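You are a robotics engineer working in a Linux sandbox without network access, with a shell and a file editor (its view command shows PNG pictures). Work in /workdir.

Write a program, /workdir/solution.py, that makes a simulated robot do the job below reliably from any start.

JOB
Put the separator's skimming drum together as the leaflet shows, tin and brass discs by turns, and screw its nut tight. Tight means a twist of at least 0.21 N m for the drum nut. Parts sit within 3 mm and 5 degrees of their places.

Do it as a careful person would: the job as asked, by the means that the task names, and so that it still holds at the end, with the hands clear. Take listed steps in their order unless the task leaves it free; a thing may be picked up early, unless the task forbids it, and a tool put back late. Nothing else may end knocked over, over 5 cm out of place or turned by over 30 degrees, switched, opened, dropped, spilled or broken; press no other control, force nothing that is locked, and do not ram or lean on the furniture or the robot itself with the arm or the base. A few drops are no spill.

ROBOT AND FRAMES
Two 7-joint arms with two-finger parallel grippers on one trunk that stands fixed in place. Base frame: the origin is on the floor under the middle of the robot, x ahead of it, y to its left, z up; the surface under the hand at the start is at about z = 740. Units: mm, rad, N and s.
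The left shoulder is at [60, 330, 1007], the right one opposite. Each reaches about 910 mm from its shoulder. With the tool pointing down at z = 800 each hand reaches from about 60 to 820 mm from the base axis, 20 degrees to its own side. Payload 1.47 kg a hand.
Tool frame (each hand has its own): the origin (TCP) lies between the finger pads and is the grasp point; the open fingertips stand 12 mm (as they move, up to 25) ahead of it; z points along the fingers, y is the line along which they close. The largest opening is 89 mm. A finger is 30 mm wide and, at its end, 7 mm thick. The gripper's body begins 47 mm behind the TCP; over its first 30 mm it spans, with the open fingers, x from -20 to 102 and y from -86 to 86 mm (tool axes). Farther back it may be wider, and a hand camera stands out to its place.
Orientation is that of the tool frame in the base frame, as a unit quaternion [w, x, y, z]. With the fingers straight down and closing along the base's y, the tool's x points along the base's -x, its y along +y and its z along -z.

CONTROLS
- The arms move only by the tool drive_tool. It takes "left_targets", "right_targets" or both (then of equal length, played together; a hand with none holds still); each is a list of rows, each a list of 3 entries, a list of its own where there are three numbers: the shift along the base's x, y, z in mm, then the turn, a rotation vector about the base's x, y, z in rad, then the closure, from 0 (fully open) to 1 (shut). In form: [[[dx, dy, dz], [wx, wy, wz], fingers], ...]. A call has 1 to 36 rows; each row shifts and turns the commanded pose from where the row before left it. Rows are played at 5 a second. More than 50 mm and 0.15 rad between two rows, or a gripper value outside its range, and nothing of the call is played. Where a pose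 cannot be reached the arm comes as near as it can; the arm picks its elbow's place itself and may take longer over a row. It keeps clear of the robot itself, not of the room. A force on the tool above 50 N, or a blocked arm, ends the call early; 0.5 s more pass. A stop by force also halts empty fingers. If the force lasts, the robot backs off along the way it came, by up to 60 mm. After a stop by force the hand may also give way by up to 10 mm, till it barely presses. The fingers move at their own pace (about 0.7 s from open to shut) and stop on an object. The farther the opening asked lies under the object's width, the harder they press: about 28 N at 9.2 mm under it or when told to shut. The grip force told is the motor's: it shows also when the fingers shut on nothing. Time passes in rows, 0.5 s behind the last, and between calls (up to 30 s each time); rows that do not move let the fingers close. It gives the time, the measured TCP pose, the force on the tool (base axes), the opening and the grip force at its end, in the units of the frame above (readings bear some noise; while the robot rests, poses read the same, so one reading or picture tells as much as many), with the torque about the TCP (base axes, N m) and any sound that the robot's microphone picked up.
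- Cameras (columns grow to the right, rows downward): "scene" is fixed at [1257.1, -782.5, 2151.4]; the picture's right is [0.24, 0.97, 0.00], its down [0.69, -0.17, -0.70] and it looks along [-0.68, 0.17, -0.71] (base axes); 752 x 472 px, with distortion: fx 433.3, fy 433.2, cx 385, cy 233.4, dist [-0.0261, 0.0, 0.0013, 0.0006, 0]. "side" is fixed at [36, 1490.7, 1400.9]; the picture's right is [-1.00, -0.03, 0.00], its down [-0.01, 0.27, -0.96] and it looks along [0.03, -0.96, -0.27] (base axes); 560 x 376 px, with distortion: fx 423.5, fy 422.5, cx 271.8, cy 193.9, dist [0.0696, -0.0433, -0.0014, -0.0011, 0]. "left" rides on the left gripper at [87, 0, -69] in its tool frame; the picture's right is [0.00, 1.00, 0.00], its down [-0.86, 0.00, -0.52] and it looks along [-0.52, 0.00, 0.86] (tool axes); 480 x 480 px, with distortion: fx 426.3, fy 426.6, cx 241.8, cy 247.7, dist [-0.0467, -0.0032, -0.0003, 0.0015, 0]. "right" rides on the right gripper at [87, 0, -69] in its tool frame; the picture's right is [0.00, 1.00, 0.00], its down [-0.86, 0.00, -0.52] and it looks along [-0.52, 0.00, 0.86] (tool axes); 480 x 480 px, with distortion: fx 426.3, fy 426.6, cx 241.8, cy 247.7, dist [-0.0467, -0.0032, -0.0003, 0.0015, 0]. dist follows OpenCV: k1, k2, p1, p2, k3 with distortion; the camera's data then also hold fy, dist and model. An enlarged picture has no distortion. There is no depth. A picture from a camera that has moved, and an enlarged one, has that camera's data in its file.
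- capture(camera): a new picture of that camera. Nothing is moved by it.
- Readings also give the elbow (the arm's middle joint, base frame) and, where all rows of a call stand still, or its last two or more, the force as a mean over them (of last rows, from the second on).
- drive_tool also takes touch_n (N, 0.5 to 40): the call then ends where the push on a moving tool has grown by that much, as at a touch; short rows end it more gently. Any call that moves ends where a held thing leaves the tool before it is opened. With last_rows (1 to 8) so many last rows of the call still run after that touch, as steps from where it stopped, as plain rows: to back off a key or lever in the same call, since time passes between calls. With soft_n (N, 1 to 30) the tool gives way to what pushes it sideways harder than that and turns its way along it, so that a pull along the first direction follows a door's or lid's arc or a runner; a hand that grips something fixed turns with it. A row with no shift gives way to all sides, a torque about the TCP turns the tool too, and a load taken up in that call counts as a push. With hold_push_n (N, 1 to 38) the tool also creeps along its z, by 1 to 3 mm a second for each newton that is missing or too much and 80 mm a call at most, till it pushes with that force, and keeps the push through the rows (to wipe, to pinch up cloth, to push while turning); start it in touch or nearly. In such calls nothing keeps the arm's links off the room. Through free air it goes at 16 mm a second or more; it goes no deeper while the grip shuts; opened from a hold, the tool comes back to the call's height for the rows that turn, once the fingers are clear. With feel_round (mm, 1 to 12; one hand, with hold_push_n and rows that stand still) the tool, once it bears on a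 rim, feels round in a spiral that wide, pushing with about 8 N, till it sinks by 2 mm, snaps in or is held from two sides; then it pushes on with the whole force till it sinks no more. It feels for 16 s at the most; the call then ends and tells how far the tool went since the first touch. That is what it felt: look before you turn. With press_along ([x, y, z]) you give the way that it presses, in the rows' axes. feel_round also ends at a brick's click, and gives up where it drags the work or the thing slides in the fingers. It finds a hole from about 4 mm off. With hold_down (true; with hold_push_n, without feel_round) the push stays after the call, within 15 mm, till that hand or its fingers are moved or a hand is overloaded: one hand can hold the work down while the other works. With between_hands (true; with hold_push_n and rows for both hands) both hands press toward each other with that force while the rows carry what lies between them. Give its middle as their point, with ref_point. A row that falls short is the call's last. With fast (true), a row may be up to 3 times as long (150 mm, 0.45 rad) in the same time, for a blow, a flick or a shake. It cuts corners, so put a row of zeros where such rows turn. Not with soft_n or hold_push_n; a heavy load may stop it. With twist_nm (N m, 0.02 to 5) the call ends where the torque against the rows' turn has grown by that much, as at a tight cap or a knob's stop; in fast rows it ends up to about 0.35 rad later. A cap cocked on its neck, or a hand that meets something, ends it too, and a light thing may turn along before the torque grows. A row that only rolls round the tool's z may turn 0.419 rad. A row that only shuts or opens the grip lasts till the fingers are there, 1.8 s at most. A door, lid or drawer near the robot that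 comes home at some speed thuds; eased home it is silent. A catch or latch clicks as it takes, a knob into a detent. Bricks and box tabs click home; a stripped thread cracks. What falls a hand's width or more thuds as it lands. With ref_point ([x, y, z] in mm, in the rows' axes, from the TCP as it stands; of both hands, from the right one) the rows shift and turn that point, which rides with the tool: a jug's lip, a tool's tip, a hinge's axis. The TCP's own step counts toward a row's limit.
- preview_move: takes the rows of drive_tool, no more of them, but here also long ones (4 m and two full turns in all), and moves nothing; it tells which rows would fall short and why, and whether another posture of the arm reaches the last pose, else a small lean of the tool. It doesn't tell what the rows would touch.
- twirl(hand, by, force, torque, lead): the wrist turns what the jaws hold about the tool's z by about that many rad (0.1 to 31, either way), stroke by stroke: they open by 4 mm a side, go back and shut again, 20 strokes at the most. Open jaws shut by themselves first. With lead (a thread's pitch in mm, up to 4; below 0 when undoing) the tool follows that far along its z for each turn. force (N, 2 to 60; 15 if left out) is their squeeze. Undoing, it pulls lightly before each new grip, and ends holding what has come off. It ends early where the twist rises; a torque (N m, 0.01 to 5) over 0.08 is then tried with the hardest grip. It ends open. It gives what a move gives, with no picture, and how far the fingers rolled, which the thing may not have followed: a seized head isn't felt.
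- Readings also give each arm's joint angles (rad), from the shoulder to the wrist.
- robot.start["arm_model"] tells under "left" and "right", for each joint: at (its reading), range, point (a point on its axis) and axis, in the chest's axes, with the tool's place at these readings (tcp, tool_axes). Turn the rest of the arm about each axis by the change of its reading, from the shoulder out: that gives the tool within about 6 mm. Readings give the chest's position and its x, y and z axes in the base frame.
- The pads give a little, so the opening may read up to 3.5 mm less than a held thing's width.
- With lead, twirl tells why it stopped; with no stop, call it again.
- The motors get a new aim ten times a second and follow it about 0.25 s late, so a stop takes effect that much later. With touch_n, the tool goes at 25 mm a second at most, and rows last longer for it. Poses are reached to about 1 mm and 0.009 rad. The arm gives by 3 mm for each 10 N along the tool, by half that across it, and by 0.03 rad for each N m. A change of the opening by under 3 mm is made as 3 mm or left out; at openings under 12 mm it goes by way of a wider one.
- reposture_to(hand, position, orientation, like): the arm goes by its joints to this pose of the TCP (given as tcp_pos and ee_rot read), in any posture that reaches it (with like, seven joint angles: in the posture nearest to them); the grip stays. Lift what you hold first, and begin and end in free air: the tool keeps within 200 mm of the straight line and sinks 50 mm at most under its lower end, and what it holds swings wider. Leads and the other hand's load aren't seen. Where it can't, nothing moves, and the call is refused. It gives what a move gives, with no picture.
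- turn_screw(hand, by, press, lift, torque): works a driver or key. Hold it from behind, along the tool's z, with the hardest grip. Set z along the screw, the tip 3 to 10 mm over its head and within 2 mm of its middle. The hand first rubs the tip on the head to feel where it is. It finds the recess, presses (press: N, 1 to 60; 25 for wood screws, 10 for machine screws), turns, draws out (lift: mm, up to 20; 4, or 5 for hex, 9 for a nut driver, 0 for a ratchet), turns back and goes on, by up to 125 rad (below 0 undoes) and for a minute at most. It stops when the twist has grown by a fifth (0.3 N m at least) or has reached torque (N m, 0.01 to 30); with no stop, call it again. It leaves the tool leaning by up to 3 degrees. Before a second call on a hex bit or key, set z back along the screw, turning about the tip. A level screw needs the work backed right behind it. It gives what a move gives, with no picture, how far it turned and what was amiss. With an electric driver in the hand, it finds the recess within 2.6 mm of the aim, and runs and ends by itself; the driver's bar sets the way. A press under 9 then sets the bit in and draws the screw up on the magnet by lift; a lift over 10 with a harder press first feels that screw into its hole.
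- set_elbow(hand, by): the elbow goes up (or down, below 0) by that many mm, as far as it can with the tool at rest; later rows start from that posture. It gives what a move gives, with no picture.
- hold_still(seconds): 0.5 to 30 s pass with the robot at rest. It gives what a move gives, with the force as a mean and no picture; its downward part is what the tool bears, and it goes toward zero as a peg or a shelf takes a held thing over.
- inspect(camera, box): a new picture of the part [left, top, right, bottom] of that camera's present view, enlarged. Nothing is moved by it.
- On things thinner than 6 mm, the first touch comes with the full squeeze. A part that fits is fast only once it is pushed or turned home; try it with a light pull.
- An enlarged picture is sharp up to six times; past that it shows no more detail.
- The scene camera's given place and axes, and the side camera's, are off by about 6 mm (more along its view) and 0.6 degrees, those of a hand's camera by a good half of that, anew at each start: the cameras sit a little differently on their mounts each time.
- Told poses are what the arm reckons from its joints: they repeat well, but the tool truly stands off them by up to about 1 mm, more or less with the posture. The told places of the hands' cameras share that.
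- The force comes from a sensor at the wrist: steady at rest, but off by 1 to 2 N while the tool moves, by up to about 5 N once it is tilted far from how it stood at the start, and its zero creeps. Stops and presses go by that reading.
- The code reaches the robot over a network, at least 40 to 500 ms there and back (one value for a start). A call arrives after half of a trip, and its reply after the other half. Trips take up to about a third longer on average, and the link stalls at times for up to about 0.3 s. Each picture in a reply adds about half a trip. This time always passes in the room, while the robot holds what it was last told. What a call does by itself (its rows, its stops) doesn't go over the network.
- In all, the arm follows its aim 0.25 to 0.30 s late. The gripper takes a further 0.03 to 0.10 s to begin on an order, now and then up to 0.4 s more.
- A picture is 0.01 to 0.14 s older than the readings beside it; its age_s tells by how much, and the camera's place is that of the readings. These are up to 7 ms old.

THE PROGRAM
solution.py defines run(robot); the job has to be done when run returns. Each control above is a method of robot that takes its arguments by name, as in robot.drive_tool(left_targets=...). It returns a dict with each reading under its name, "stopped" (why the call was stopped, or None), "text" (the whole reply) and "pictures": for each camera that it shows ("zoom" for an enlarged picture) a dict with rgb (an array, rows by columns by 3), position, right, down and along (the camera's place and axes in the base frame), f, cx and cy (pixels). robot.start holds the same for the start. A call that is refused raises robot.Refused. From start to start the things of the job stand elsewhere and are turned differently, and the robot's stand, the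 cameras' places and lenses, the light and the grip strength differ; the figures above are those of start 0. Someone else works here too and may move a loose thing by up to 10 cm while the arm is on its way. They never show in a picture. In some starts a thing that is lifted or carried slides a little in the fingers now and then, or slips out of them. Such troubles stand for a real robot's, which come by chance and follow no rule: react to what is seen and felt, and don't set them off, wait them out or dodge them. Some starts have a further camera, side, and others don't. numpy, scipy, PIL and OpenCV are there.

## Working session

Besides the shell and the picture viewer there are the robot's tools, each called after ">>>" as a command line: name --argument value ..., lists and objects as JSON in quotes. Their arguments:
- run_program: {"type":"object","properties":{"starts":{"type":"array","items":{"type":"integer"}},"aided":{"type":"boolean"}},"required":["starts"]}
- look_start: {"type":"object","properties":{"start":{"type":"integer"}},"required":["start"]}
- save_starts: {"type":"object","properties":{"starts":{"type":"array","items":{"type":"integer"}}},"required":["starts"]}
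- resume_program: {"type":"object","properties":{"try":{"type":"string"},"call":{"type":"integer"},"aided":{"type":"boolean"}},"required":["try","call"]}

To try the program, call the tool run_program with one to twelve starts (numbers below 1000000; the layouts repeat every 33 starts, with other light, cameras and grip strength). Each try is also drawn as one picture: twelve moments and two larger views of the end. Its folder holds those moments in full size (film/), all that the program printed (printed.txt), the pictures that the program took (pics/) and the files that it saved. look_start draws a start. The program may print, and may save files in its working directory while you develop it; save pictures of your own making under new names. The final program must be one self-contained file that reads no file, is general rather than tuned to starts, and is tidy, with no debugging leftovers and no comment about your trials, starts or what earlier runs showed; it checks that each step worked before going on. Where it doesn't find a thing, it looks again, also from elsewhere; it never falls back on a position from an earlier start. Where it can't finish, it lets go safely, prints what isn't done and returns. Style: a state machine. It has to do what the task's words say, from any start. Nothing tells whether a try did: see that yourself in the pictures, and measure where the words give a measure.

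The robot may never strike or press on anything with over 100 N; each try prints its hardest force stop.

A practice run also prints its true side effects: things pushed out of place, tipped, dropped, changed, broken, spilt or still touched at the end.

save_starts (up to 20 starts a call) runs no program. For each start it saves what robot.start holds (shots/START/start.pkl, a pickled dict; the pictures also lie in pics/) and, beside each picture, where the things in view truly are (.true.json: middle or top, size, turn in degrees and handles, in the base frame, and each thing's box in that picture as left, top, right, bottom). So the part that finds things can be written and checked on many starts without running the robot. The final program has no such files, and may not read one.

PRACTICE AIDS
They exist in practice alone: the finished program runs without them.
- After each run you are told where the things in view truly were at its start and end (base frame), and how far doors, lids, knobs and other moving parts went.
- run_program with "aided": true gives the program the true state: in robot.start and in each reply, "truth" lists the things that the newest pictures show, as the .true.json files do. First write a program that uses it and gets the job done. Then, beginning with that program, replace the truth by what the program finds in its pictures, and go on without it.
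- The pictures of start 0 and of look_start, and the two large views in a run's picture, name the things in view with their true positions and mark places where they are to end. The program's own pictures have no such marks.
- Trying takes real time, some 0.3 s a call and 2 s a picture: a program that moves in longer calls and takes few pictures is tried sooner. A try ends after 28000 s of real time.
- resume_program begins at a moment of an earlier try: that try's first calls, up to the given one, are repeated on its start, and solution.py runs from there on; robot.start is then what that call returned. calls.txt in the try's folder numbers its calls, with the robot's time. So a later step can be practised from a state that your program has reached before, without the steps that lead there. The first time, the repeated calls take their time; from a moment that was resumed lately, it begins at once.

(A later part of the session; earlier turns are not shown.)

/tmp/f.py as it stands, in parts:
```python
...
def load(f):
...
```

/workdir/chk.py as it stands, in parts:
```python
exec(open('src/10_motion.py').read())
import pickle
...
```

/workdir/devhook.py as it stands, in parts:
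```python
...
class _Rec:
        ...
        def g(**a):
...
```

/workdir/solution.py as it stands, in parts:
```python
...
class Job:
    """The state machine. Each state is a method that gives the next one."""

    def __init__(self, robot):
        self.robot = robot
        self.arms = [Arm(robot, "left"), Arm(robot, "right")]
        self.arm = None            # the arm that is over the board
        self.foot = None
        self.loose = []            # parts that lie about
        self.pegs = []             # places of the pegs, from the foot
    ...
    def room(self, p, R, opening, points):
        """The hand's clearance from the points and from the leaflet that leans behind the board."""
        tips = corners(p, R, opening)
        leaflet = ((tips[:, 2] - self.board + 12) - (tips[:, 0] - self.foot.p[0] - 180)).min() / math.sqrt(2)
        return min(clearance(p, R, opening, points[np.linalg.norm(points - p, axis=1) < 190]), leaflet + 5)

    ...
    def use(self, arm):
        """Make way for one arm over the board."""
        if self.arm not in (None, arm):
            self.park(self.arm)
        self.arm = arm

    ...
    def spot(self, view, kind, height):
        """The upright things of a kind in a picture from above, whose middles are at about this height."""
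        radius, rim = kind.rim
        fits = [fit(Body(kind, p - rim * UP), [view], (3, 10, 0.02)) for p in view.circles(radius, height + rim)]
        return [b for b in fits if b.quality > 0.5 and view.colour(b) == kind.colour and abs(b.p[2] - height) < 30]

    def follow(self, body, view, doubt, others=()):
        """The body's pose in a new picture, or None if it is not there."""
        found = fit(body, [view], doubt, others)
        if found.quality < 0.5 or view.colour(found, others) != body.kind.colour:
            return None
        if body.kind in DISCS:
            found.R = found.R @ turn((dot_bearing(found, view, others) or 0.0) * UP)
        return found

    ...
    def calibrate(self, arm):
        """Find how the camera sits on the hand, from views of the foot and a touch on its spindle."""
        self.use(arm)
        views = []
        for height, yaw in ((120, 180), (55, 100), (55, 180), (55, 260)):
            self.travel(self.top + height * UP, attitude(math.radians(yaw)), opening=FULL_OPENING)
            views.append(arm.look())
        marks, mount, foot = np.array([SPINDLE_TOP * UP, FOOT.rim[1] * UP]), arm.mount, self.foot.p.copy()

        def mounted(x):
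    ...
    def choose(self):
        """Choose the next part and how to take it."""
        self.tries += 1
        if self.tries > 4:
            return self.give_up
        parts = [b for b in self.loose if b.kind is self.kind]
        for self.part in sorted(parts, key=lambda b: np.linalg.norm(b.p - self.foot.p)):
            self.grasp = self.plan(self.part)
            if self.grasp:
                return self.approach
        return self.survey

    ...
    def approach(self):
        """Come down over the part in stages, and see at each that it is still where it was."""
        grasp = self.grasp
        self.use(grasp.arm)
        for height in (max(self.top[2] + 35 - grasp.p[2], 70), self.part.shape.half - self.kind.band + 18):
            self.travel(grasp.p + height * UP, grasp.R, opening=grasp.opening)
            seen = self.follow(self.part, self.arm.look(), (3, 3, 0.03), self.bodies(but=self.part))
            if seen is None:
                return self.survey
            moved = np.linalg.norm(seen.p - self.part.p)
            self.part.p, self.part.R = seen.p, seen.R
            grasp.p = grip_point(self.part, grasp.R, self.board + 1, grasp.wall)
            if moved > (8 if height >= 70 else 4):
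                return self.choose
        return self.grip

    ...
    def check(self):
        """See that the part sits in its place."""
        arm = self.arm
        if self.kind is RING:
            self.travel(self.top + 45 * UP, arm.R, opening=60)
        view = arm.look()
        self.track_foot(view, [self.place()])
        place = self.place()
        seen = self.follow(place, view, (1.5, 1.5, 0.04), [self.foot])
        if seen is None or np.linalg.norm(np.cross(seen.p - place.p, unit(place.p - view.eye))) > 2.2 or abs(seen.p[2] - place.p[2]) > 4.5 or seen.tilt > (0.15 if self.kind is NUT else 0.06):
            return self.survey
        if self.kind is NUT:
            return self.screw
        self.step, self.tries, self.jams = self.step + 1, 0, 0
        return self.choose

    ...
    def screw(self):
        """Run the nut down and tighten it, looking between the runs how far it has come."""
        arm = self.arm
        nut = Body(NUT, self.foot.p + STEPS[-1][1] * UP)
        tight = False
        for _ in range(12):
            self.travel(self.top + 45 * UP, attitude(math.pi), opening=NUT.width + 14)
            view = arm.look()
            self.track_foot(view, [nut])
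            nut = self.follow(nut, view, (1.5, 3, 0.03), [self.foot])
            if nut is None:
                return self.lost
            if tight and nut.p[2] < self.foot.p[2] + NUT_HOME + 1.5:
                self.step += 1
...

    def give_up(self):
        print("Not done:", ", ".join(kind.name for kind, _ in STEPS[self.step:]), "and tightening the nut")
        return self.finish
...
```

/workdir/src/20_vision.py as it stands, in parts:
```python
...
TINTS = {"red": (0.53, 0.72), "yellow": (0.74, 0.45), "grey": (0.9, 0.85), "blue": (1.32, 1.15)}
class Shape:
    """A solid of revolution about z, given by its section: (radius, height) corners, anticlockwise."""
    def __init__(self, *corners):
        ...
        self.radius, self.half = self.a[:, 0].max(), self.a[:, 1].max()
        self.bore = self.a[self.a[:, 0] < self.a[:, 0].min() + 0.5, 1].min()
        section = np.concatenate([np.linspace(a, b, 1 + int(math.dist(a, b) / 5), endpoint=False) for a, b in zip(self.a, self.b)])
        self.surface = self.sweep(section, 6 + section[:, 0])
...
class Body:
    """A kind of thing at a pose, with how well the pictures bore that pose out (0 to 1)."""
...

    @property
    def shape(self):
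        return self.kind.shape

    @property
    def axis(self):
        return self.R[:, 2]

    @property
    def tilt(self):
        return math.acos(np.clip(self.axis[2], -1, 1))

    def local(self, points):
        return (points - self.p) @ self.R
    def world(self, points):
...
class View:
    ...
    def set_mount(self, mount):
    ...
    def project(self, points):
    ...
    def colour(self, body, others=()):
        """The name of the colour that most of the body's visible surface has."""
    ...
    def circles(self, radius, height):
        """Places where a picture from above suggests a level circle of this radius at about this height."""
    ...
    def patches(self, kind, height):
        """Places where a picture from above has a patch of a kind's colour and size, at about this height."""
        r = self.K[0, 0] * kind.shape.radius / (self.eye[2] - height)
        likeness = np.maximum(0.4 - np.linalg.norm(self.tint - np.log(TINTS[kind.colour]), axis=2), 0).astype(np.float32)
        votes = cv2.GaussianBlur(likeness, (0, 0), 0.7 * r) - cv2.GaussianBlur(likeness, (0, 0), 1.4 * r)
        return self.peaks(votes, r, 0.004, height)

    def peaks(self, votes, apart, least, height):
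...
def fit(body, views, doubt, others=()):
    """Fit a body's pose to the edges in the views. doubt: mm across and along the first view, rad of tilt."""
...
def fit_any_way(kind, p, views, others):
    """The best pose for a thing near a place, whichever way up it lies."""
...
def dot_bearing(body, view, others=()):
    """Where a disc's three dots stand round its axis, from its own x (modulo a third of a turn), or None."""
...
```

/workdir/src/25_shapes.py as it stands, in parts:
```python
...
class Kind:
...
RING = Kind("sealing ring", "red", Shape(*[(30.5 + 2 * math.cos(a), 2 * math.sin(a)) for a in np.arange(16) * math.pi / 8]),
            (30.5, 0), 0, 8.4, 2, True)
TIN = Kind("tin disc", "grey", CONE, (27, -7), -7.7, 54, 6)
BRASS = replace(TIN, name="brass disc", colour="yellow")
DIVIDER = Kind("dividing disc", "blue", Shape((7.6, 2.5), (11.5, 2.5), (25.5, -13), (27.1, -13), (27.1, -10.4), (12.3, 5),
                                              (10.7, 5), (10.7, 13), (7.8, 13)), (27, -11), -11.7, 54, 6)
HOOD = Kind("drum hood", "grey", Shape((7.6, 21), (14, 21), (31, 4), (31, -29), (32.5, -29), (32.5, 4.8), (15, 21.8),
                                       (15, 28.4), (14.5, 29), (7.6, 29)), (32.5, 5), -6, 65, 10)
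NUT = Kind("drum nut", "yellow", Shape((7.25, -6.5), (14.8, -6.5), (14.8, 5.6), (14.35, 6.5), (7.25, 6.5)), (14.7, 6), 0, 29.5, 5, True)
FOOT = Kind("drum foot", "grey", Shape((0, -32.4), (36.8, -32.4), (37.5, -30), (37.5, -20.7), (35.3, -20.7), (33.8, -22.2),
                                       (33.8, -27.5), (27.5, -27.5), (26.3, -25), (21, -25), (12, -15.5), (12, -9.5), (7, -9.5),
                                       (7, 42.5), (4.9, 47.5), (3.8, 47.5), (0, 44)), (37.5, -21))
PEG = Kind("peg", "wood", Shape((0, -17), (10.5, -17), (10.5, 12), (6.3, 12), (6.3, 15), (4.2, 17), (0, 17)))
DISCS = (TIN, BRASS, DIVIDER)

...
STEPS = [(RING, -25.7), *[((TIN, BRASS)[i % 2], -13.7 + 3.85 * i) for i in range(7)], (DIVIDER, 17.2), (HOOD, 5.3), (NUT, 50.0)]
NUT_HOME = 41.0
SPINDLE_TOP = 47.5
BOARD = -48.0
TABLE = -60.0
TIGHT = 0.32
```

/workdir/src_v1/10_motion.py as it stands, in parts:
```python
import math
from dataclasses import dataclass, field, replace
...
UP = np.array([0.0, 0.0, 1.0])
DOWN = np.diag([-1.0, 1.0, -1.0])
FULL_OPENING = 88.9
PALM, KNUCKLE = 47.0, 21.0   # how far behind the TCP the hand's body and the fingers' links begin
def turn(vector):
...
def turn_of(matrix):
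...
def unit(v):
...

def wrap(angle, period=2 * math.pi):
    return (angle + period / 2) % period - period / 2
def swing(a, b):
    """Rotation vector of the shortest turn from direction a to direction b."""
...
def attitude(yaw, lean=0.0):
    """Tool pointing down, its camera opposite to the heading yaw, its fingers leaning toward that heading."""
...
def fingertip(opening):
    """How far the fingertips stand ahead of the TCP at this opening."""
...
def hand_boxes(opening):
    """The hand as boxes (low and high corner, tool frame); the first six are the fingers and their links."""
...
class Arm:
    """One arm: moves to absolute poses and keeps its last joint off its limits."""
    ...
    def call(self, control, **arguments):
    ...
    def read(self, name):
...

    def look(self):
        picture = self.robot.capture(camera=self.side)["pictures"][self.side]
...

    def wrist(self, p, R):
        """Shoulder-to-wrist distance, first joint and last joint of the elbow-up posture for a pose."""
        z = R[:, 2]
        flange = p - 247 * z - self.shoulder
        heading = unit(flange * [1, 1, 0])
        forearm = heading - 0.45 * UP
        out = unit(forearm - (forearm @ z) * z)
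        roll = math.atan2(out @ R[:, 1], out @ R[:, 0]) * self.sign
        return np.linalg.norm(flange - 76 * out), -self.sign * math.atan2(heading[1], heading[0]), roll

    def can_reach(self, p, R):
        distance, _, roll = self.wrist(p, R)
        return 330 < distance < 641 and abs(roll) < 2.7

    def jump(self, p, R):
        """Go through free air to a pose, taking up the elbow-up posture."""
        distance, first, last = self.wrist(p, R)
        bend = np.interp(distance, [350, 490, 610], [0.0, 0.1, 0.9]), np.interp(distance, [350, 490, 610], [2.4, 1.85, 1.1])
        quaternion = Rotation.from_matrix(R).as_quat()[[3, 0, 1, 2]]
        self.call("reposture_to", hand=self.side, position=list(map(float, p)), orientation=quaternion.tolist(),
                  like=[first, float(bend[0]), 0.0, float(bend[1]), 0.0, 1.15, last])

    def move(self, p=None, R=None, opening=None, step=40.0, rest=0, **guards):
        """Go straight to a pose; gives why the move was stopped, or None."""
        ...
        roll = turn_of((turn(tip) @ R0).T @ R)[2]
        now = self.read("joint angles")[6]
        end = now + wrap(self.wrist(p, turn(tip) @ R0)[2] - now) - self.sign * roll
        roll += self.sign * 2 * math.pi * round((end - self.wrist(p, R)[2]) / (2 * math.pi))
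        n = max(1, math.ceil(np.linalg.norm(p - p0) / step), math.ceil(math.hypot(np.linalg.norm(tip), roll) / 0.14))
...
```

View /workdir/view/m.png

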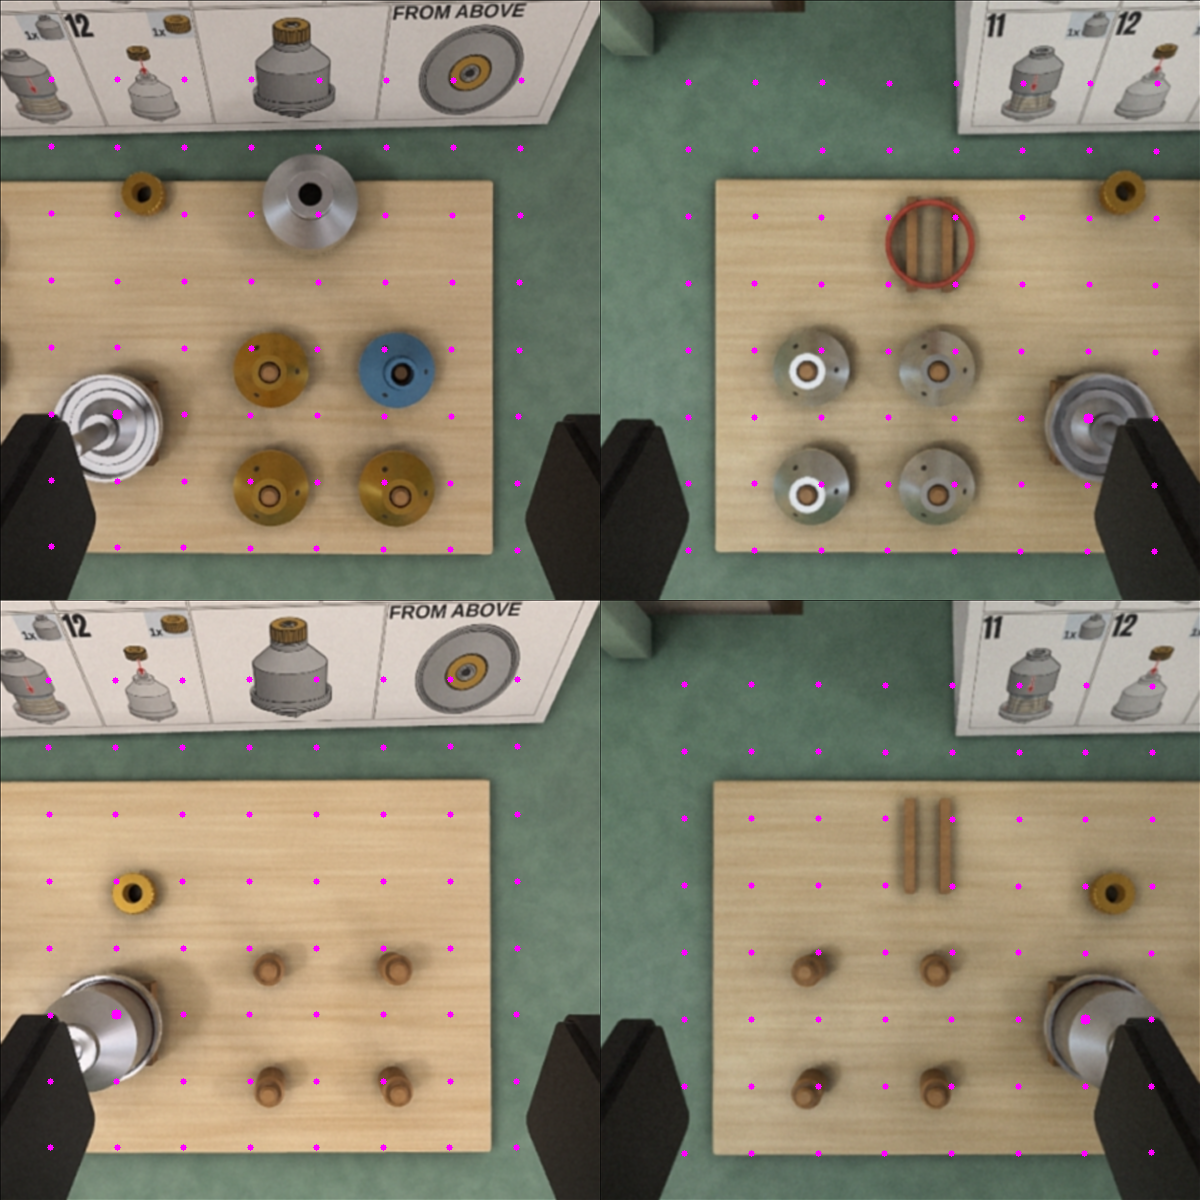

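```bash
cd /workdir && python3 - <<'E'
s=open('src/20_vision.py').read()
old=s[s.index("        likeness = np.maximum(0.4"):s.index("        return self.peaks(votes, r, 0.004")]
new='''        if kind.colour == "grey":
            steep = np.maximum(np.linalg.norm(np.dstack(self.gradients), axis=2) - 2 * self.grain, 0)
            likeness = steep / (steep + 4 + 2 * self.grain)
        else:
            likeness = np.maximum(0.4 - np.linalg.norm(self.tint - np.log(TINTS[kind.colour]), axis=2), 0)
        votes = cv2.GaussianBlur(likeness, (0, 0), 0.7 * r) - cv2.GaussianBlur(likeness, (0, 0), 1.2 * r)
'''
s=s.replace(old,new)
s=s.replace('''        """Places where a picture from above has a patch of a kind's colour and size, at about this height."""''','''        """Places where a picture from above has a patch of a kind's size and colour (of edges, for bare metal)."""''')
s=s.replace("        self.bore = self.a[self.a[:, 0] < self.a[:, 0].min() + 0.5, 1].min()\n","        self.hole = self.a[:, 0].min()\n        self.mouth = self.a[self.a[:, 0] < self.hole + 0.5, 1].min()\n")
s=s.replace('''    def local(self, points):''','''    @property
    def surface(self):
        return self.world(self.shape.surface)

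    def carried(self, p, R):
        """The body, given in a frame, with that frame at a pose."""
        return replace(self, p=p + R @ self.p, R=R @ self.R)

    def relative(self, p, R):
        """The body in the frame that is at a pose."""
        return replace(self, p=(self.p - p) @ R, R=R.T @ self.R)

    def local(self, points):''')
open('src/20_vision.py','w').write(s)

s=open('src/10_motion.py').read()
s=s.replace('''def wrap(''','''def level(v):
    return v * [1, 1, 0]


def apart(a, b):
    """Level distance between two points."""
    return np.linalg.norm(level(a - b), axis=-1)


def angle_between(R1, R2):
    return np.linalg.norm(turn_of(R1 @ R2.T))


def wrap(''')
old=s[s.index("    def wrist(self, p, R):"):s.index("    def jump(")]
new='''    def wrist(self, p, R):
        """Shoulder-to-wrist distance, wrist bend, first joint and last joint of the elbow-up posture for a pose."""
        z = R[:, 2]
        flange = p - 247 * z - self.shoulder
        heading = unit(level(flange))
        forearm = unit(heading - 0.45 * UP)
        out = unit(forearm - (forearm @ z) * z)
        roll = math.atan2(out @ R[:, 1], out @ R[:, 0]) * self.sign
        return np.linalg.norm(flange - 76 * out), math.acos(forearm @ z), -self.sign * math.atan2(heading[1], heading[0]), roll

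    def can_reach(self, p, R):
        distance, bend, _, roll = self.wrist(p, R)
        return 330 < distance < 641 and bend > 0.45 and abs(roll) < 2.7

'''
s=s.replace(old,new)
s=s.replace("distance, first, last = self.wrist(p, R)\n        bend = np.interp(distance, [350, 490, 610], [0.0, 0.1, 0.9]), np.interp(distance, [350, 490, 610], [2.4, 1.85, 1.1])",
"distance, bend, first, last = self.wrist(p, R)\n        shoulder, elbow = (float(np.interp(distance, [350, 490, 610], angles)) for angles in ([0.0, 0.1, 0.9], [2.4, 1.85, 1.1]))")
s=s.replace("like=[first, float(bend[0]), 0.0, float(bend[1]), 0.0, 1.15, last])","like=[first, shoulder, 0.0, elbow, 0.0, bend, last])")
s=s.replace("self.wrist(p, turn(tip) @ R0)[2]","self.wrist(p, turn(tip) @ R0)[3]").replace("(end - self.wrist(p, R)[2])","(end - self.wrist(p, R)[3])")
open('src/10_motion.py','w').write(s)

s=open('src/25_shapes.py').read()
s=s.replace("DISCS = (","SOCKET = Kind(\"socket\", \"wood\", Shape((0, -8), (42, -8), (42, 8), (0, 8)))\nDISCS = (")
s+='''
# Places, from the foot, over which the camera looks for a part.
LOOKOUTS = [(85, -140), (85, 140), (-10, 0), (-50, -230), (-50, 230), (140, 0), (120, -340), (120, 340)]
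'''
open('src/25_shapes.py','w').write(s)
E
cat > src/30_plan.py <<'E'


def clearance(p, R, opening, points):
    """Least distance from the hand at a pose to the points, below 0 inside it."""
    boxes = hand_boxes(opening)
    q = (points - p) @ R
    q = q[((q > boxes.min((0, 1)) - 20) & (q < boxes.max((0, 1)) + 20)).all(1), None]
    gap = np.maximum(boxes[:, 0] - q, q - boxes[:, 1])
    return float((np.linalg.norm(np.maximum(gap, 0), axis=2) + np.minimum(gap.max(2), 0)).min(initial=20))


def corners(R, opening):
    """The corners of each of the hand's boxes, from the TCP, with the hand turned as R."""
    boxes = hand_boxes(opening)
    return np.stack([boxes[:, pick, (0, 1, 2)] for pick in itertools.product((0, 1), repeat=3)], 1) @ R.T


def lowest_height(R, opening):
    """How high over a surface the TCP must stay: the fingers may come down to it, the rest of the hand not."""
    heights = corners(R, opening)[..., 2]
    return max(-heights[:6].min(), 7 - heights[6:].min())


@dataclass(eq=False)
class Grasp:
    arm: Arm
    part: Body
    R: np.ndarray
    wall: int      # for the ring, the side of it that the fingers pinch; 0 for a grip across the part
    floor: float   # height of the surface under the part

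    @property
    def opening(self):
        return min(self.part.kind.width + (12 if self.wall else 16), FULL_OPENING)

    @property
    def away(self):
        """The way from which the hand comes: as near to upward as keeps the fingers beside the part."""
        return unit(UP - self.R[2, 1] * self.R[:, 1])

    @property
    def p(self):
        """Where the TCP must be. Of a leaning finger, the lower corner takes the part."""
        kind, R = self.part.kind, self.R
        aside = -R[:, 0] * np.clip(40 * R[2, 0], -7, 7)
        p = self.part.world(kind.band * UP) + self.wall * 28.3 * R[:, 1] - aside + (kind.depth - fingertip(kind.width)) * R[:, 2]
        too_low = self.floor + 1 - p[2] - corners(R, kind.width)[:6, :, 2].min()
        return p + R[:, 2] * max(too_low, 0) / R[2, 2]

    @property
    def tips(self):
        """Height of the fingers' lowest corner."""
        return self.p[2] + corners(self.R, self.part.kind.width)[:6, :, 2].min()
E
sed -i 's/^import math$/import itertools\nimport math/' src/10_motion.py
cat > src/40_job.py <<'E'


class Job:
    """The state machine. Each state is a method that gives the next one."""

    def __init__(self, robot):
        self.robot = robot
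        self.arms = [Arm(robot, "left"), Arm(robot, "right")]
        self.arm = None            # the arm that is over the board
        self.foot = None
        self.loose = []            # parts that lie about
        self.pegs = []
        self.rails = []            # where the ring lay
        self.dots = 0.0            # heading of the discs' dots
        self.step = 0
        self.tries = self.jams = 0
        self.failed = []           # attitudes of the hand that did not work at this step
        self.grasp = None
        self.held = None           # the part in the fingers, in the tool frame
        self.caught = None         # the part where it has caught on the spindle or the foot
        self.last_seen = None

    # What is known of the scene

    @property
    def kind(self):
        return STEPS[self.step][0]

    @property
    def top(self):
        return self.foot.p + SPINDLE_TOP * UP

    @property
    def board(self):
        return self.foot.p[2] + BOARD

    @property
    def place(self):
        return Body(self.kind, self.foot.p + STEPS[self.step][1] * UP)

    @property
    def stack(self):
        return [Body(kind, self.foot.p + height * UP) for kind, height in STEPS[:self.step]]

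    def bodies(self, but=None):
        socket = Body(SOCKET, self.foot.p + (BOARD + SOCKET.shape.half) * UP)
        return [b for b in (self.foot, socket, *self.stack, *self.loose, *self.pegs) if b is not but]

    def missing(self):
        """A kind of which fewer parts are known to lie about than are still needed, or None."""
        needed = [kind for kind, _ in STEPS[self.step:]]
        return next((kind for kind in needed if needed.count(kind) > sum(b.kind is kind for b in self.loose)), None)

    def room(self, p, R, opening, points):
        """The hand's clearance from the points and from the leaflet that leans behind the board."""
        x, _, z = (p + corners(R, opening) - self.foot.p).reshape(-1, 3).T
        return min(clearance(p, R, opening, points), ((z - TABLE) - (x - LEAFLET)).min() / math.sqrt(2))

    # Moving about

    def use(self, arm):
        """Make way for one arm over the board."""
        if self.arm not in (None, arm):
            self.park(self.arm)
        self.arm = arm

    def cruising(self, R):
        """The height at which the hand, turned as R, and what it holds pass over the spindle."""
        if self.foot is None:
            return 0.0
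        held = -self.held.carried(0, R).surface[:, 2].min() if self.held else 0
        return self.top[2] + 20 + max(lowest_height(R, 0), held)

    def rise(self, arm, height):
        if arm.p[2] < height - 8:
            arm.move([*arm.p[:2], height], step=25)

    def park(self, arm):
        self.rise(arm, self.cruising(arm.R))
        p, R = arm.shoulder + [490, arm.sign * 70, -10], attitude(math.pi)
        if self.foot is not None:
            arm.move(p, R)
        if self.foot is None or abs(arm.read("joint angles")[2]) > 0.9 or not arm.is_at(p, R):
            arm.jump(p, R)

    def travel(self, p, R, **how):
        """Bring the working arm to a pose, passing over the spindle; gives whether it got there."""
        arm = self.arm
        if apart(p, arm.p) + 100 * angle_between(R, arm.R) > 25:
            height = max(self.cruising(arm.R), self.cruising(R))
            self.rise(arm, height)
            if p[2] < height - 10:
                arm.move([*p[:2], height], R, **how)
                if not arm.is_at([*p[:2], height], R):
                    return False
        arm.move(p, R, rest=2, **how)
        return arm.is_at(p, R)

    def look_down(self, spot, height, aside=0):
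        """A picture from straight above a spot, or to its side, by the arm that is nearest to the spot."""
        self.use(min(self.arms, key=lambda arm: abs(arm.shoulder[1] - spot[1]) - 80 * (arm is self.arm)))
        arm, R = self.arm, attitude(math.pi, -0.54)
        p = np.array([spot[0], spot[1] + aside, height]) - R @ arm.mount[0]
        for _ in range(20):
            if not arm.can_reach(p, R):
                p += 15 * unit(level(arm.shoulder + [560, 0, 0] - p))
        if not self.travel(p, R, opening=FULL_OPENING):
            self.park(arm)
            self.travel(p, R)
        return arm.look()

    def look_at_drum(self):
        self.travel(self.top + 45 * UP, attitude(math.pi), opening=FULL_OPENING)
        return self.arm.look()

    # Finding things

    def spot(self, view, kind, height):
        """The upright things of a kind in a picture from above, whose middles are at about this height."""
        radius, rim = kind.rim
        fits = [fit(Body(kind, p - rim * UP), [view], (3, 10, 0.02)) for p in view.circles(radius, height + rim)]
        return [b for b in fits if b.quality > 0.5 and view.colour(b) == kind.colour and abs(b.p[2] - height) < 30]

    def confirm(self, body, view, others=()):
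        """The fitted body, a disc turned by its dots, or None if the picture doesn't bear it out."""
        if body.quality < 0.5 or view.colour(body, others) != body.kind.colour:
            return None
        if body.kind in DISCS and body.tilt < 0.4:
            bearing = dot_bearing(body, view, others)
            return None if bearing is None else replace(body, R=body.R @ turn(bearing * UP))
        return body

    def follow(self, body, view, doubt, others=()):
        """The body's pose in a new picture, or None if it is not there."""
        return self.confirm(fit(body, [view], doubt, others), view, others)

    def examine(self, kind, places):
        """Look closely, from two sides, for a part that may lie any way up near one of the places."""
        views = [self.look_down(places[0], self.board + 245, aside) for aside in (-55, 55)]
        others = self.bodies()
        body = max((fit_any_way(kind, p, views, others) for p in places), key=lambda b: b.quality)
        if body.quality < 0.58 or body.surface[:, 2].min() < self.foot.p[2] + TABLE - 6:
            return None
        if any(np.linalg.norm(body.p - b.p) < 10 for b in self.loose):
            return None
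        return self.confirm(body, views[1], others) or self.confirm(body, views[0], others)

    def track_foot(self, view, part):
        for doubt in ((2, 1.5, 0), (8, 1.5, 0)):
            found = fit(self.foot, [view], doubt, [*self.stack, part])
            if found.quality > 0.55 and abs(found.p[2] - self.foot.p[2]) < 4:
                self.foot = Body(FOOT, found.p)
                return

    def calibrate(self, arm):
        """Find how the camera sits on the hand, from views of the foot and a touch on its spindle."""
        self.use(arm)
        views = []
        for height, yaw in ((120, 180), (55, 100), (55, 180), (55, 260)):
            self.travel(self.top + height * UP, attitude(math.radians(yaw)), opening=FULL_OPENING)
            views.append(arm.look())
        marks, mount, foot = np.array([SPINDLE_TOP * UP, FOOT.rim[1] * UP]), arm.mount, self.foot.p

        def mounted(x):
            return mount[0] + x[:3], mount[1] @ turn(x[3:6])

        def misfit(x, pixels, touched):
            errors = [x[:3] / 4, x[3:6] / 0.007, [(foot[2] + x[8] - touched) / 0.1 if touched else 0]]
            for view, seen in zip(views, pixels):
                view.set_mount(mounted(x))
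                errors.append((view.project(foot + x[6:] + marks) - seen).ravel() * 1.5)
            return np.concatenate(errors)

        x, touched = np.zeros(9), None
        for doubt in ((6, 8, 0), (1.5, 1.5, 0), (0.7, 0.7, 0)):
            if doubt[0] < 1:
                self.travel(self.top + (fingertip(0) + 14) * UP, attitude(math.pi), opening=0)
                stopped = arm.move(arm.p - 34 * UP, step=2, touch_n=2.5)
                touched = arm.p[2] - fingertip(0) - SPINDLE_TOP
                arm.move(arm.p + 35 * UP)
                if not stopped:
                    return False
            fits = [fit(Body(FOOT, foot + x[6:]), [view], doubt) for view in views]
            pixels = [view.project(b.p + marks) for view, b in zip(views, fits)]
            x = least_squares(misfit, x, args=(pixels, touched), loss="soft_l1").x
            error = np.abs(misfit(x, pixels, touched)[7:]).max()
            if error > 8:
                return False
            self.foot = Body(FOOT, foot + x[6:])
        arm.mount = mounted(x)
        return error < 4 and min(b.quality for b in fits) > 0.5

    # The part in the hand

    def holding(self):
        return self.arm.opening > max(self.kind.width - SQUEEZE, 0) + 3

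    def measure_held(self, view):
        """Measure how the part sits in the fingers; gives how far it has slid, or None if it can't be made out."""
        before = self.held.carried(view.p, view.R)
        seen = self.follow(before, view, (2.5, 2.5, 0.07)) or self.confirm(fit_any_way(self.kind, before.p, [view], ()), view)
        if seen is None:
            return None
        self.held = seen.relative(view.p, view.R)
        return np.linalg.norm(seen.p - before.p) + 20 * np.linalg.norm(seen.axis - before.axis)

    def fitting_pose(self, arm, held, R, gap=None):
        """The hand's pose with the held part in its place, or by a gap over the spindle; None if there is none."""
        if held.axis[2] > -math.cos(0.55):
            return None
        R = turn(swing(R @ held.axis, UP)) @ R
        turns = np.radians(np.arange(-180, 180, 15))
        if held.kind in DISCS:
            dot = R @ held.R[:, 0]
            turns = wrap(self.dots - math.atan2(dot[1], dot[0]) + np.radians([0, 120, 240]))
        for yaw in sorted(turns, key=abs):
            turned = turn(yaw * UP) @ R
            p = self.place.p - turned @ held.p
            if all(arm.can_reach(p + z * UP, turned) for z in (0, 90)):
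                return p if gap is None else self.top + (gap + held.shape.half) * UP - turned @ held.p, turned
        return None

    # Planning

    def plan_grasp(self, part):
        """The best way to take a part: so that it can go on the spindle at once, or else be set down upright."""
        points = np.concatenate([b.surface for b in self.bodies(but=part)])
        floor = self.board if part.surface[:, 2].min() > self.board - 7 else self.foot.p[2] + TABLE
        frame = turn(swing(UP, part.axis))
        options = []
        for lean, yaw in itertools.product(np.arange(-26, 26) * 0.12, np.radians(np.arange(0, 360, 15))):
            R = frame @ attitude(yaw, lean)
            slant = math.acos(np.clip(-R[2, 2], -1, 1))
            if slant < 1.0:
                cost = 10 * abs(lean) if abs(lean) < 0.5 else 12 + 20 * max(0, STEEPEST[0] - lean, lean - STEEPEST[1])
                cost += 3 * slant + 10 * abs(R[2, 1]) - 0.5 * R[0, 0] + 6 * sum(angle_between(R, F) < 0.4 for F in self.failed)
                options += [(cost + apart(part.p, arm.shoulder) / 100, Grasp(arm, part, R, wall, floor))
                            for arm in self.arms for wall in ((-1, 1) if part.kind is RING else (0,))]
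        best, least = None, math.inf
        for cost, grasp in sorted(options, key=lambda option: option[0]):
            if cost > least:
                break
            arm, p, R = grasp.arm, grasp.p, grasp.R
            if p[2] < floor + lowest_height(R, grasp.opening) or not all(arm.can_reach(p + z * UP, R) for z in (0, 100)):
                continue
            room = min(self.room(p + back * grasp.away, R, grasp.opening, points) for back in (0, 25))
            cost += max(0, 14 - room) ** 2 / 25 + 8 * (self.fitting_pose(arm, part.relative(p, R), R) is None)
            if room > 1 and cost < least:
                best, least = grasp, cost
        return best

    def plan_set_down(self):
        """The hand's pose that sets the held part on a free spot of the board, as upright as may be; or None."""
        arm, held = self.arm, self.held
        points = np.concatenate([b.surface for b in self.bodies()])
        lean = np.clip(math.atan2(-held.axis[0], -held.axis[2]), *STEEPEST)
        best, least = None, math.inf
        for x, y in itertools.product(range(-60, 141, 20), range(-240, 241, 30)):
            spot = self.foot.p + [x, y, BOARD]
            free = min([apart(points, spot).min(), *(apart(p, spot) - 35 for p in self.rails)]) - held.shape.radius
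            for yaw in np.radians(np.arange(0, 360, 20)) if free > 12 else ():
                R = attitude(yaw, lean)
                part = held.carried(0, R)
                p = spot - level(part.p) + max(-part.surface[:, 2].min(), lowest_height(R, FULL_OPENING)) * UP
                cost = max(0, 40 - free) / 4 + apart(spot, arm.p) / 100 + angle_between(R, arm.R)
                cost += 6 * sum(angle_between(R, F) < 0.4 for F in self.failed)
                if cost < least and all(arm.can_reach(p + z * UP, R) for z in (0, 120)):
                    room = self.room(p, R, held.kind.width + 16, points)
                    if room > 5 and cost + (20 - room) / 2 < least:
                        best, least = (p, R), cost + (20 - room) / 2
        return best

    # The states

    def start(self):
        for arm in self.arms:
            self.park(arm)
        return self.find_foot

    def find_foot(self):
        for spot in ((660, 30), (660, 230), (660, -200), (500, -100), (500, 150)):
            feet = self.spot(self.look_down(spot, 1160), FOOT, 800)
            if feet:
                self.foot = Body(FOOT, max(feet, key=lambda b: b.quality).p)
                if all(self.calibrate(arm) or self.calibrate(arm) for arm in self.arms):
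                    return self.survey
        return self.give_up

    def survey(self):
        """Find the parts that stand on the board."""
        found = []
        for lookout in LOOKOUTS[:2]:
            view = self.look_down(self.foot.p[:2] + lookout, self.board + 400)
            for kind, height in ((RING, 10), (TIN, 23), (BRASS, 23), (DIVIDER, 27), (HOOD, 29), (NUT, 7)):
                found += filter(None, (self.follow(b, view, (1, 2, 0.02)) for b in self.spot(view, kind, self.board + height)))
        for body in sorted(found, key=lambda b: -b.quality):
            if all(apart(body.p, b.p) > 0.8 * (body.shape.radius + b.shape.radius) for b in (self.foot, *self.loose)):
                self.loose.append(body)
        discs = [b for b in self.loose if b.kind in DISCS]
        headings = np.array([math.atan2(b.R[1, 0], b.R[0, 0]) for b in discs])
        self.dots = min(headings, key=lambda h: np.abs(wrap(headings - h, 2 * math.pi / 3)).sum(), default=0.0)
        self.pegs = [Body(PEG, level(b.p) + (self.board + PEG.shape.half) * UP) for b in discs]
        self.rails = [b.p for b in self.loose if b.kind is RING]
        self.last_seen = self.foot.p
        return self.choose

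    def search(self):
        """Look from one place after another for a part that is missing, whichever way it lies."""
        kind = self.missing()
        for spot in (self.last_seen, *(self.foot.p[:2] + lookout for lookout in LOOKOUTS)):
            view, others = self.look_down(spot, self.board + 400), self.bodies()
            places = [p for p in view.patches(kind, self.board + 15)
                      if p[0] < self.foot.p[0] + LEAFLET + 30 and all(apart(p, b.p) > 12 for b in self.loose)]
            leads = [fit_any_way(kind, p, [view], others) for p in places[:12]]
            leads = [b for b in leads if b.quality > 0.45 and view.colour(b, others) == kind.colour]
            for lead in sorted(leads, key=lambda b: -b.quality)[:2]:
                body = self.examine(kind, [lead.p])
                if body:
                    return self.take_stock(body)
        return self.give_up

    def take_stock(self, body):
        """The state that deals with a part that has been found."""
        mouth = body.world(body.shape.mouth * UP)
        on_spindle = mouth[2] < self.top[2] + 3 and apart(mouth, self.top) < body.shape.hole
        if on_spindle and body.kind is self.kind and body.kind is not NUT and body.tilt < 1.3:
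            self.caught = body
            return self.nudge
        self.loose.append(body)
        return self.choose

    def choose(self):
        """Choose the next part and how to take it."""
        self.tries += 1
        if self.tries > 16:
            return self.give_up
        if self.missing():
            return self.search
        parts = sorted((b for b in self.loose if b.kind is self.kind), key=lambda b: apart(b.p, self.foot.p))
        for part in sorted(parts, key=lambda b: any(apart(b.p, peg.p) < 5 for peg in self.pegs)):
            self.grasp = self.plan_grasp(part)
            if self.grasp:
                return self.approach
        self.loose.remove(parts[0])
        self.last_seen = parts[0].p
        return self.choose

    def approach(self):
        """Come down over the part in stages, and see at each that it is still where it was."""
        grasp, part = self.grasp, self.grasp.part
        self.use(grasp.arm)
        hover = part.surface[:, 2].max() - grasp.tips + 12
        for back, leeway in ((max(self.cruising(grasp.R) - 9 - grasp.p[2], hover + 30), 8), (hover, 4)):
            if not self.travel(grasp.p + back * grasp.away, grasp.R, opening=grasp.opening):
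                self.failed.append(grasp.R)
                self.park(self.arm)
                return self.choose
            seen = self.follow(part, self.arm.look(), (3, 3, 0.04), self.bodies(but=part))
            self.last_seen = part.p
            if seen is None:
                self.loose.remove(part)
                return self.choose
            moved = np.linalg.norm(seen.p - part.p) + 20 * np.linalg.norm(seen.axis - part.axis)
            part.p, part.R = seen.p, seen.R
            if moved > leeway:
                return self.choose
        return self.grip

    def grip(self):
        """Put the fingers round the part, feeling for the surface under a flat one, and shut them."""
        arm, grasp, kind = self.arm, self.grasp, self.kind
        p = grasp.p
        arm.move(p + ((arm.p - p) @ grasp.away) * grasp.away, grasp.R)
        if kind is RING or grasp.tips < grasp.floor + 2:
            if not arm.move(p + 5 * grasp.away, touch_n=4):
                arm.move(p - 4 * grasp.away, step=1, touch_n=2)
            p = arm.p + 0.4 * UP
        else:
            arm.move(p, rest=2, touch_n=4)
        if arm.p[2] < grasp.p[2] + 3.5:
            arm.move(p, opening=kind.width - SQUEEZE, rest=3)
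            if abs(arm.opening - kind.width) < 5.5:
                self.held = grasp.part.relative(arm.p, arm.R)
                self.loose.remove(grasp.part)
                return self.lift
            arm.move(opening=grasp.opening, rest=2)
        self.failed.append(grasp.R)
        arm.move(arm.p + 40 * grasp.away)
        return self.choose

    def lift(self):
        arm = self.arm
        arm.move(arm.p + 30 * UP, step=15)
        if self.holding():
            self.rise(arm, self.cruising(arm.R) - 8)
        return self.carry if self.holding() else self.lost

    def carry(self):
        """Bring the part beside the spindle's top, where the camera sees both."""
        arm = self.arm
        pose = self.fitting_pose(arm, self.held, arm.R, gap=14)
        if pose is None:
            return self.set_down
        p, R = pose[0] - 40 * unit(level(pose[1][:, 0])), pose[1]
        arm.move(p, R, step=30, rest=2)
        if not self.holding():
            return self.lost
        view = arm.look()
        if self.measure_held(view) is None:
            return self.set_down
        self.track_foot(view, self.held.carried(view.p, view.R))
        return self.align

    def align(self):
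        """Bring the part square over the spindle, till a picture shows that it has not slid meanwhile."""
        arm = self.arm
        for _ in range(4):
            pose = self.fitting_pose(arm, self.held, arm.R, gap=6)
            if pose is None:
                break
            arm.move(*pose, step=15, rest=2)
            if not self.holding():
                return self.lost
            slid = self.measure_held(arm.look())
            if slid is None or not arm.is_at(*pose):
                break
            if slid < 1.2 and self.fitting_pose(arm, self.held, arm.R):
                return self.insert
        return self.set_down

    def insert(self):
        """Lower the part along the spindle, as far as the hand has room, giving way to what is felt sideways."""
        arm, kind = self.arm, self.kind
        p, R = self.fitting_pose(arm, self.held, arm.R)
        p += min(self.jams, 1) * 1.5 * turn(2.4 * self.jams * UP)[:, 0]
        entered = p[2] + self.top[2] - 8 - self.place.p[2] - kind.shape.mouth
        deepest = self.top[2] - (KNUCKLE if kind is RING else PALM) + 3 + 40 * abs(R[2, 0])
        p[2] = max(p[2] + (4 if kind in DISCS else -1), deepest)
        if np.abs(p - arm.p)[:2].max() > 0.6:
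            arm.move([*p[:2], arm.p[2]], R, rest=1)
        free = arm.read("force")
        for _ in range(4):
            entering = kind is not RING and p[2] < entered < arm.p[2] - 3
            arm.move([*p[:2], entered if entering else p[2]], R, step=4, rest=2, touch_n=10 if entering else 5)
            if not self.holding():
                return self.lost
            if arm.p[2] < p[2] + 3.5:
                return self.release
            push = level(arm.read("force") - free)
            if np.linalg.norm(push) > 1.2:
                p += unit(push) * min(0.3 + 0.15 * np.linalg.norm(push), 1.5)
                arm.move([*p[:2], arm.p[2]], R, rest=1)
        self.jams += 1
        return self.lift if self.jams < 10 else self.give_up

    def let_go(self):
        arm = self.arm
        self.last_seen, self.held = self.held.carried(arm.p, arm.R).p, None
        arm.move(opening=max(arm.opening, self.kind.width) + (6 if self.kind is RING else 10), rest=2)
        self.rise(arm, self.cruising(arm.R))

    def release(self):
        self.let_go()
        return self.check

    def lost(self):
        """The part has left the fingers."""
        self.let_go()
        return self.check if apart(self.last_seen, self.top) < 30 else self.choose

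    def set_down(self):
        """Set the held part on the board, to take it afresh."""
        arm = self.arm
        for _ in range(4):
            pose = self.plan_set_down()
            if pose is None or not self.holding():
                break
            if self.travel(pose[0] + 25 * UP, pose[1]):
                arm.move(pose[0], step=3, rest=1, touch_n=3)
                break
            self.failed.append(pose[1])
        self.let_go()
        return self.choose

    def check(self):
        """See that the part sits in its place."""
        view = self.look_at_drum()
        self.track_foot(view, self.place)
        place = self.place
        seen = self.follow(place, view, (1.5, 1.5, 0.04), [self.foot])
        if seen and apart(seen.p, place.p) < 2.3 and abs(seen.p[2] - place.p[2]) < 2.8 and seen.tilt < (0.15 if self.kind is NUT else 0.05):
            if self.kind is NUT:
                return self.screw
            self.step, self.tries, self.jams, self.failed = self.step + 1, 0, 0, []
            return self.choose
        seen = seen or self.examine(self.kind, [place.p + 5 * UP, self.top - 10 * UP])
        return self.take_stock(seen) if seen else self.choose

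    def nudge(self):
        """Free a part that has caught, with the edge of the shut fingers."""
        self.tries += 1
        part = self.caught
        if self.tries > 16:
            return self.give_up
        if part.kind in DISCS or part.tilt > 0.35:
            out = -unit(level(part.axis))
            end = level(self.foot.p + 17 * out) + (part.world(part.shape.mouth * UP)[2] - 4) * UP
            begin = level(end) + (part.surface[:, 2].max() + 6) * UP
        else:
            bottom = part.world(-part.shape.half * UP)
            out = unit(level(bottom - self.foot.p))
            end = self.foot.p + (part.shape.radius + 0.3) * out + (FOOT.rim[1] + 1.2 + 0.5 * (self.tries % 3)) * UP
            begin = end + (apart(bottom, self.foot.p) + 5) * out
        tcp = 15 * out + fingertip(0) * UP
        for arm, sign in itertools.product(sorted(self.arms, key=lambda arm: arm is not self.arm), (1, -1)):
            R = attitude(math.atan2(sign * out[1], sign * out[0]))
            if arm.can_reach(begin + tcp, R) and arm.can_reach(begin + tcp + 60 * UP, R):
                self.use(arm)
                if self.travel(begin + tcp + 25 * UP, R, opening=0) and not arm.move(begin + tcp, rest=1, touch_n=3):
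                    arm.move(end + tcp, step=1.5, rest=2, touch_n=4)
                    arm.move(begin + tcp)
                self.rise(arm, self.cruising(R))
                break
        return self.check

    def screw(self):
        """Run the nut down and tighten it, looking between the runs how far it has come."""
        arm, nut = self.arm, self.place
        resists, torque = False, TIGHT
        for _ in range(12):
            view = self.look_at_drum()
            self.track_foot(view, nut)
            nut = self.follow(nut, view, (1.5, 3, 0.03), [self.foot])
            if nut is None:
                return self.check
            home = nut.p[2] < self.foot.p[2] + NUT_HOME + 2.5
            if resists and home:
                self.step += 1
                return self.finish
            p = level(self.foot.p) + (nut.p[2] - 3 + fingertip(NUT.width)) * UP
            arm.move(p + 12 * UP, opening=NUT.width + 14, rest=1)
            arm.move(p, rest=2, touch_n=4)
            way = -0.4 if resists else 1
            stopped = arm.call("twirl", hand=arm.side, by=14 * way, force=15, torque=torque, lead=math.copysign(PITCH, way))["stopped"]
            resists = way > 0 and "torque" in (stopped or "")
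            if home and not resists:
                torque = max(torque - 0.03, 0.25)
            nut.p[2] += arm.p[2] - p[2]
            arm.move(opening=NUT.width + 14, rest=1)
            self.rise(arm, self.cruising(arm.R))
        return self.give_up

    def give_up(self):
        if self.held:
            self.rise(self.arm, self.cruising(self.arm.R))
            self.set_down()
        print("Not done:", ", ".join(kind.name for kind, _ in STEPS[self.step:]), "and tightening the nut")
        return self.finish

    def finish(self):
        if self.arm:
            self.park(self.arm)


def run(robot):
    state = Job(robot).start
    while state:
        state = state()
E
python3 - <<'E'
s=open('/workdir/src/25_shapes.py').read()
s=s.replace("TIGHT = 0.32\n","LEAFLET = 187.0\nPITCH = 1.5\nTIGHT = 0.32\nSQUEEZE = 9.5\nSTEEPEST = (-1.4, 0.7)\n")
open('/workdir/src/25_shapes.py','w').write(s)
s=open('/workdir/src/10_motion.py').read()
s=s.replace('''    def look(self):''','''    def is_at(self, p, R):
        return np.linalg.norm(self.p - p) < 5 and angle_between(self.R, R) < 0.05

    def look(self):''')
old=s[s.index('        self.call("reposture_to"'):s.index("    def move(")]
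new='''        with contextlib.suppress(self.robot.Refused):
            self.call("reposture_to", hand=self.side, position=p.tolist(), orientation=quaternion.tolist(),
                      like=[first, shoulder, 0.0, elbow, 0.0, bend, last])

'''
s=s.replace(old,new).replace("import itertools","import contextlib\nimport itertools")
open('/workdir/src/10_motion.py','w').write(s)
E
cat > plantest.py <<'E'
from dev import *
class Rb:
    start=pickle.load(open('shots/0/start.pkl','rb'))
j=Job(Rb); j.foot=Body(FOOT,np.array([600,10,800.]))
P=[(555,125),(555,215),(640,125),(640,215),(555,-105),(555,-195),(640,-105),(640,-195)]
j.pegs=[Body(PEG,np.array([*p,769.])) for p in P]; j.rails=[np.array([730,130,762.])]; j.dots=math.radians(30)
def setup(step):
    j.step=step; j.loose=[Body(k,np.array([*p,775.]),turn(j.dots*UP)) for k,p in zip([TIN]*4+[BRASS]*3+[DIVIDER],P) if step<8]+[Body(HOOD,np.array([740,-130,781.]))]*(step<9)+[Body(NUT,np.array([760,20,758.5]))]*(step<10)
def show(step,b):
    setup(step); j.loose=[x for x in j.loose if np.linalg.norm(x.p-b.p)>20]+[b]; t=time.time(); g=j.plan_grasp(b)
    if not g: print(b.kind.name,b.p,'NONE',round(time.time()-t,1)); return
    j.arm=g.arm; j.held=b.relative(g.p,g.R); j.loose.remove(b)
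    g.arm.reading=dict(g.arm.reading); g.arm.reading[g.arm.side+'_tcp_pos']=g.p; g.arm.reading[g.arm.side+'_ee_rot']=Rotation.from_matrix(g.R).as_quat()[[3,0,1,2]]
    fp=j.fitting_pose(g.arm,j.held,g.R); s=''
    if fp is None:
        sd=j.plan_set_down(); s='NO SETDOWN' if sd is None else f'set {sd[0].round()} z{sd[1][:,2]} tilt {math.degrees(j.held.carried(*sd).tilt):.0f} drop {j.held.carried(*sd).surface[:,2].min()-752:.0f}'
    print(b.kind.name[:9],b.p,g.arm.side,g.p.round(1),'z',g.R[:,2],'x',g.R[:,0],g.wall,s,round(time.time()-t,1)); j.held=None
A=lambda *a:np.array(a,float)
show(0,Body(RING,A(730,130,762))); show(0,Body(RING,A(690,20,754)))
show(1,Body(TIN,A(640,125,775),turn(j.dots*UP))); show(1,Body(TIN,A(555,215,775),turn(j.dots*UP)))
show(1,Body(TIN,A(690,40,761))); show(1,Body(TIN,A(690,40,761),DOWN)); show(1,Body(TIN,A(530,10,761),DOWN)); show(1,Body(TIN,A(598,70,770),turn(A(-0.6,0,0))))
show(9,Body(HOOD,A(766,-207,781))); show(9,Body(HOOD,A(700,-20,784.5),turn(A(1.57,0,0)))); show(9,Body(HOOD,A(700,-20,784.5),turn(A(0,1.57,0)))); show(9,Body(HOOD,A(700,-20,784.5),turn(A(0,-1.57,0)))); show(9,Body(HOOD,A(700,-20,781),DOWN))
show(10,Body(NUT,A(775,10,758.5))); show(10,Body(NUT,A(725,10,758.5))); show(10,Body(NUT,A(655,10,758.5))); show(10,Body(NUT,A(700,10,767),turn(A(1.57,0,0))));show(10,Body(NUT,A(795,10,746.5)));show(10,Body(NUT,A(470,10,746.5)))
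E
python3 plantest.py
```

```text
sealing r [730. 130. 762.] left [730.  158.3 784.8] z [ 0.  0. -1.] x [ 1. -0.  0.] -1  0.0
sealing r [690.  20. 754.] left [690.   48.3 777.8] z [ 0.  0. -1.] x [ 1. -0.  0.] -1  0.0
tin disc [640. 125. 775.] left [640.  125.  783.2] z [ 0.  0. -1.] x [ 1. -0.  0.] 0  0.0
tin disc [555. 215. 775.] left [555.  215.  783.2] z [ 0.  0. -1.] x [ 1. -0.  0.] 0  0.0
tin disc [690.  40. 761.] left [690.   40.  774.9] z [ 0.  0. -1.] x [ 1. -0.  0.] 0  0.0
tin disc [690.  40. 761.] left [690.   40.  784.6] z [ 0.  0. -1.] x [ 1. -0.  0.] 0 set [728. 270. 797.] z[ 0.49 -0.85 -0.17] tilt 100 drop 15 1.0
tin disc [530.  10. 761.] left [530.   10.  784.6] z [ 0.  0. -1.] x [-0.97 -0.26  0.  ] 0 set [736. 273. 797.] z[ 0.17 -0.97 -0.17] tilt 100 drop 15 1.9
tin disc [598.  70. 770.] left [598.   68.9 780.7] z [ 0.   -0.56 -0.83] x [-0.   -0.83  0.56] 0  0.0
drum hood [ 766. -207.  781.] right [ 769.6 -207.   785.2] z [ 0.12 -0.   -0.99] x [ 0.99 -0.    0.12] 0  0.0
drum hood [700.  -20.  784.5] right [700.   -9.6 795.6] z [-0.    0.25 -0.97] x [-0.   -0.97 -0.25] 0 set [ 714. -240.  790.] z[ 0.48  0.84 -0.25] tilt 0 drop 19 0.9
drum hood [700.  -20.  784.5] right [697.3 -20.  794.6] z [ 0.11 -0.   -0.99] x [0.99 0.   0.11] 0 set [ 715. -239.  797.] z[ 0.49  0.85 -0.17] tilt 16 drop 8 0.6
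drum hood [700.  -20.  784.5] right [709.9 -20.  794.7] z [ 0.13  0.   -0.99] x [-0.99  0.   -0.13] 0 set [ 718. -240.  797.] z[ 0.17  0.97 -0.17] tilt 2 drop 24 0.9
drum hood [700. -20. 781.] right [703.6 -20.  797.2] z [ 0.12 -0.   -0.99] x [ 0.99 -0.    0.12] 0 set [722. -94. 791.] z[-0.11  0.63 -0.76] tilt 133 drop -0 0.8
drum nut [775.   10.  758.5] left [773.9  10.  781.4] z [ 0.35 -0.   -0.94] x [ 0.94 -0.    0.35] 0  0.1
drum nut [725.   10.  758.5] left [726.8  10.  780.5] z [ 0.24 -0.   -0.97] x [ 0.97 -0.    0.24] 0  0.0
drum nut [655.   10.  758.5] left [655.   10.  778.2] z [ 0.  0. -1.] x [ 1. -0.  0.] 0  2.0
drum nut [700.  10. 767.] right [700.   -2.3 783.9] z [-0.    0.82 -0.57] x [0.   0.57 0.82] 0 set [717. -37. 771.] z[ 0.1   0.56 -0.83] tilt 0 drop 0 1.6
drum nut [795.   10.  746.5] NONE 0.2
drum nut [470.   10.  746.5] left [470.   10.  766.2] z [ 0.  0. -1.] x [ 0.97 -0.26  0.  ] 0  0.0
```

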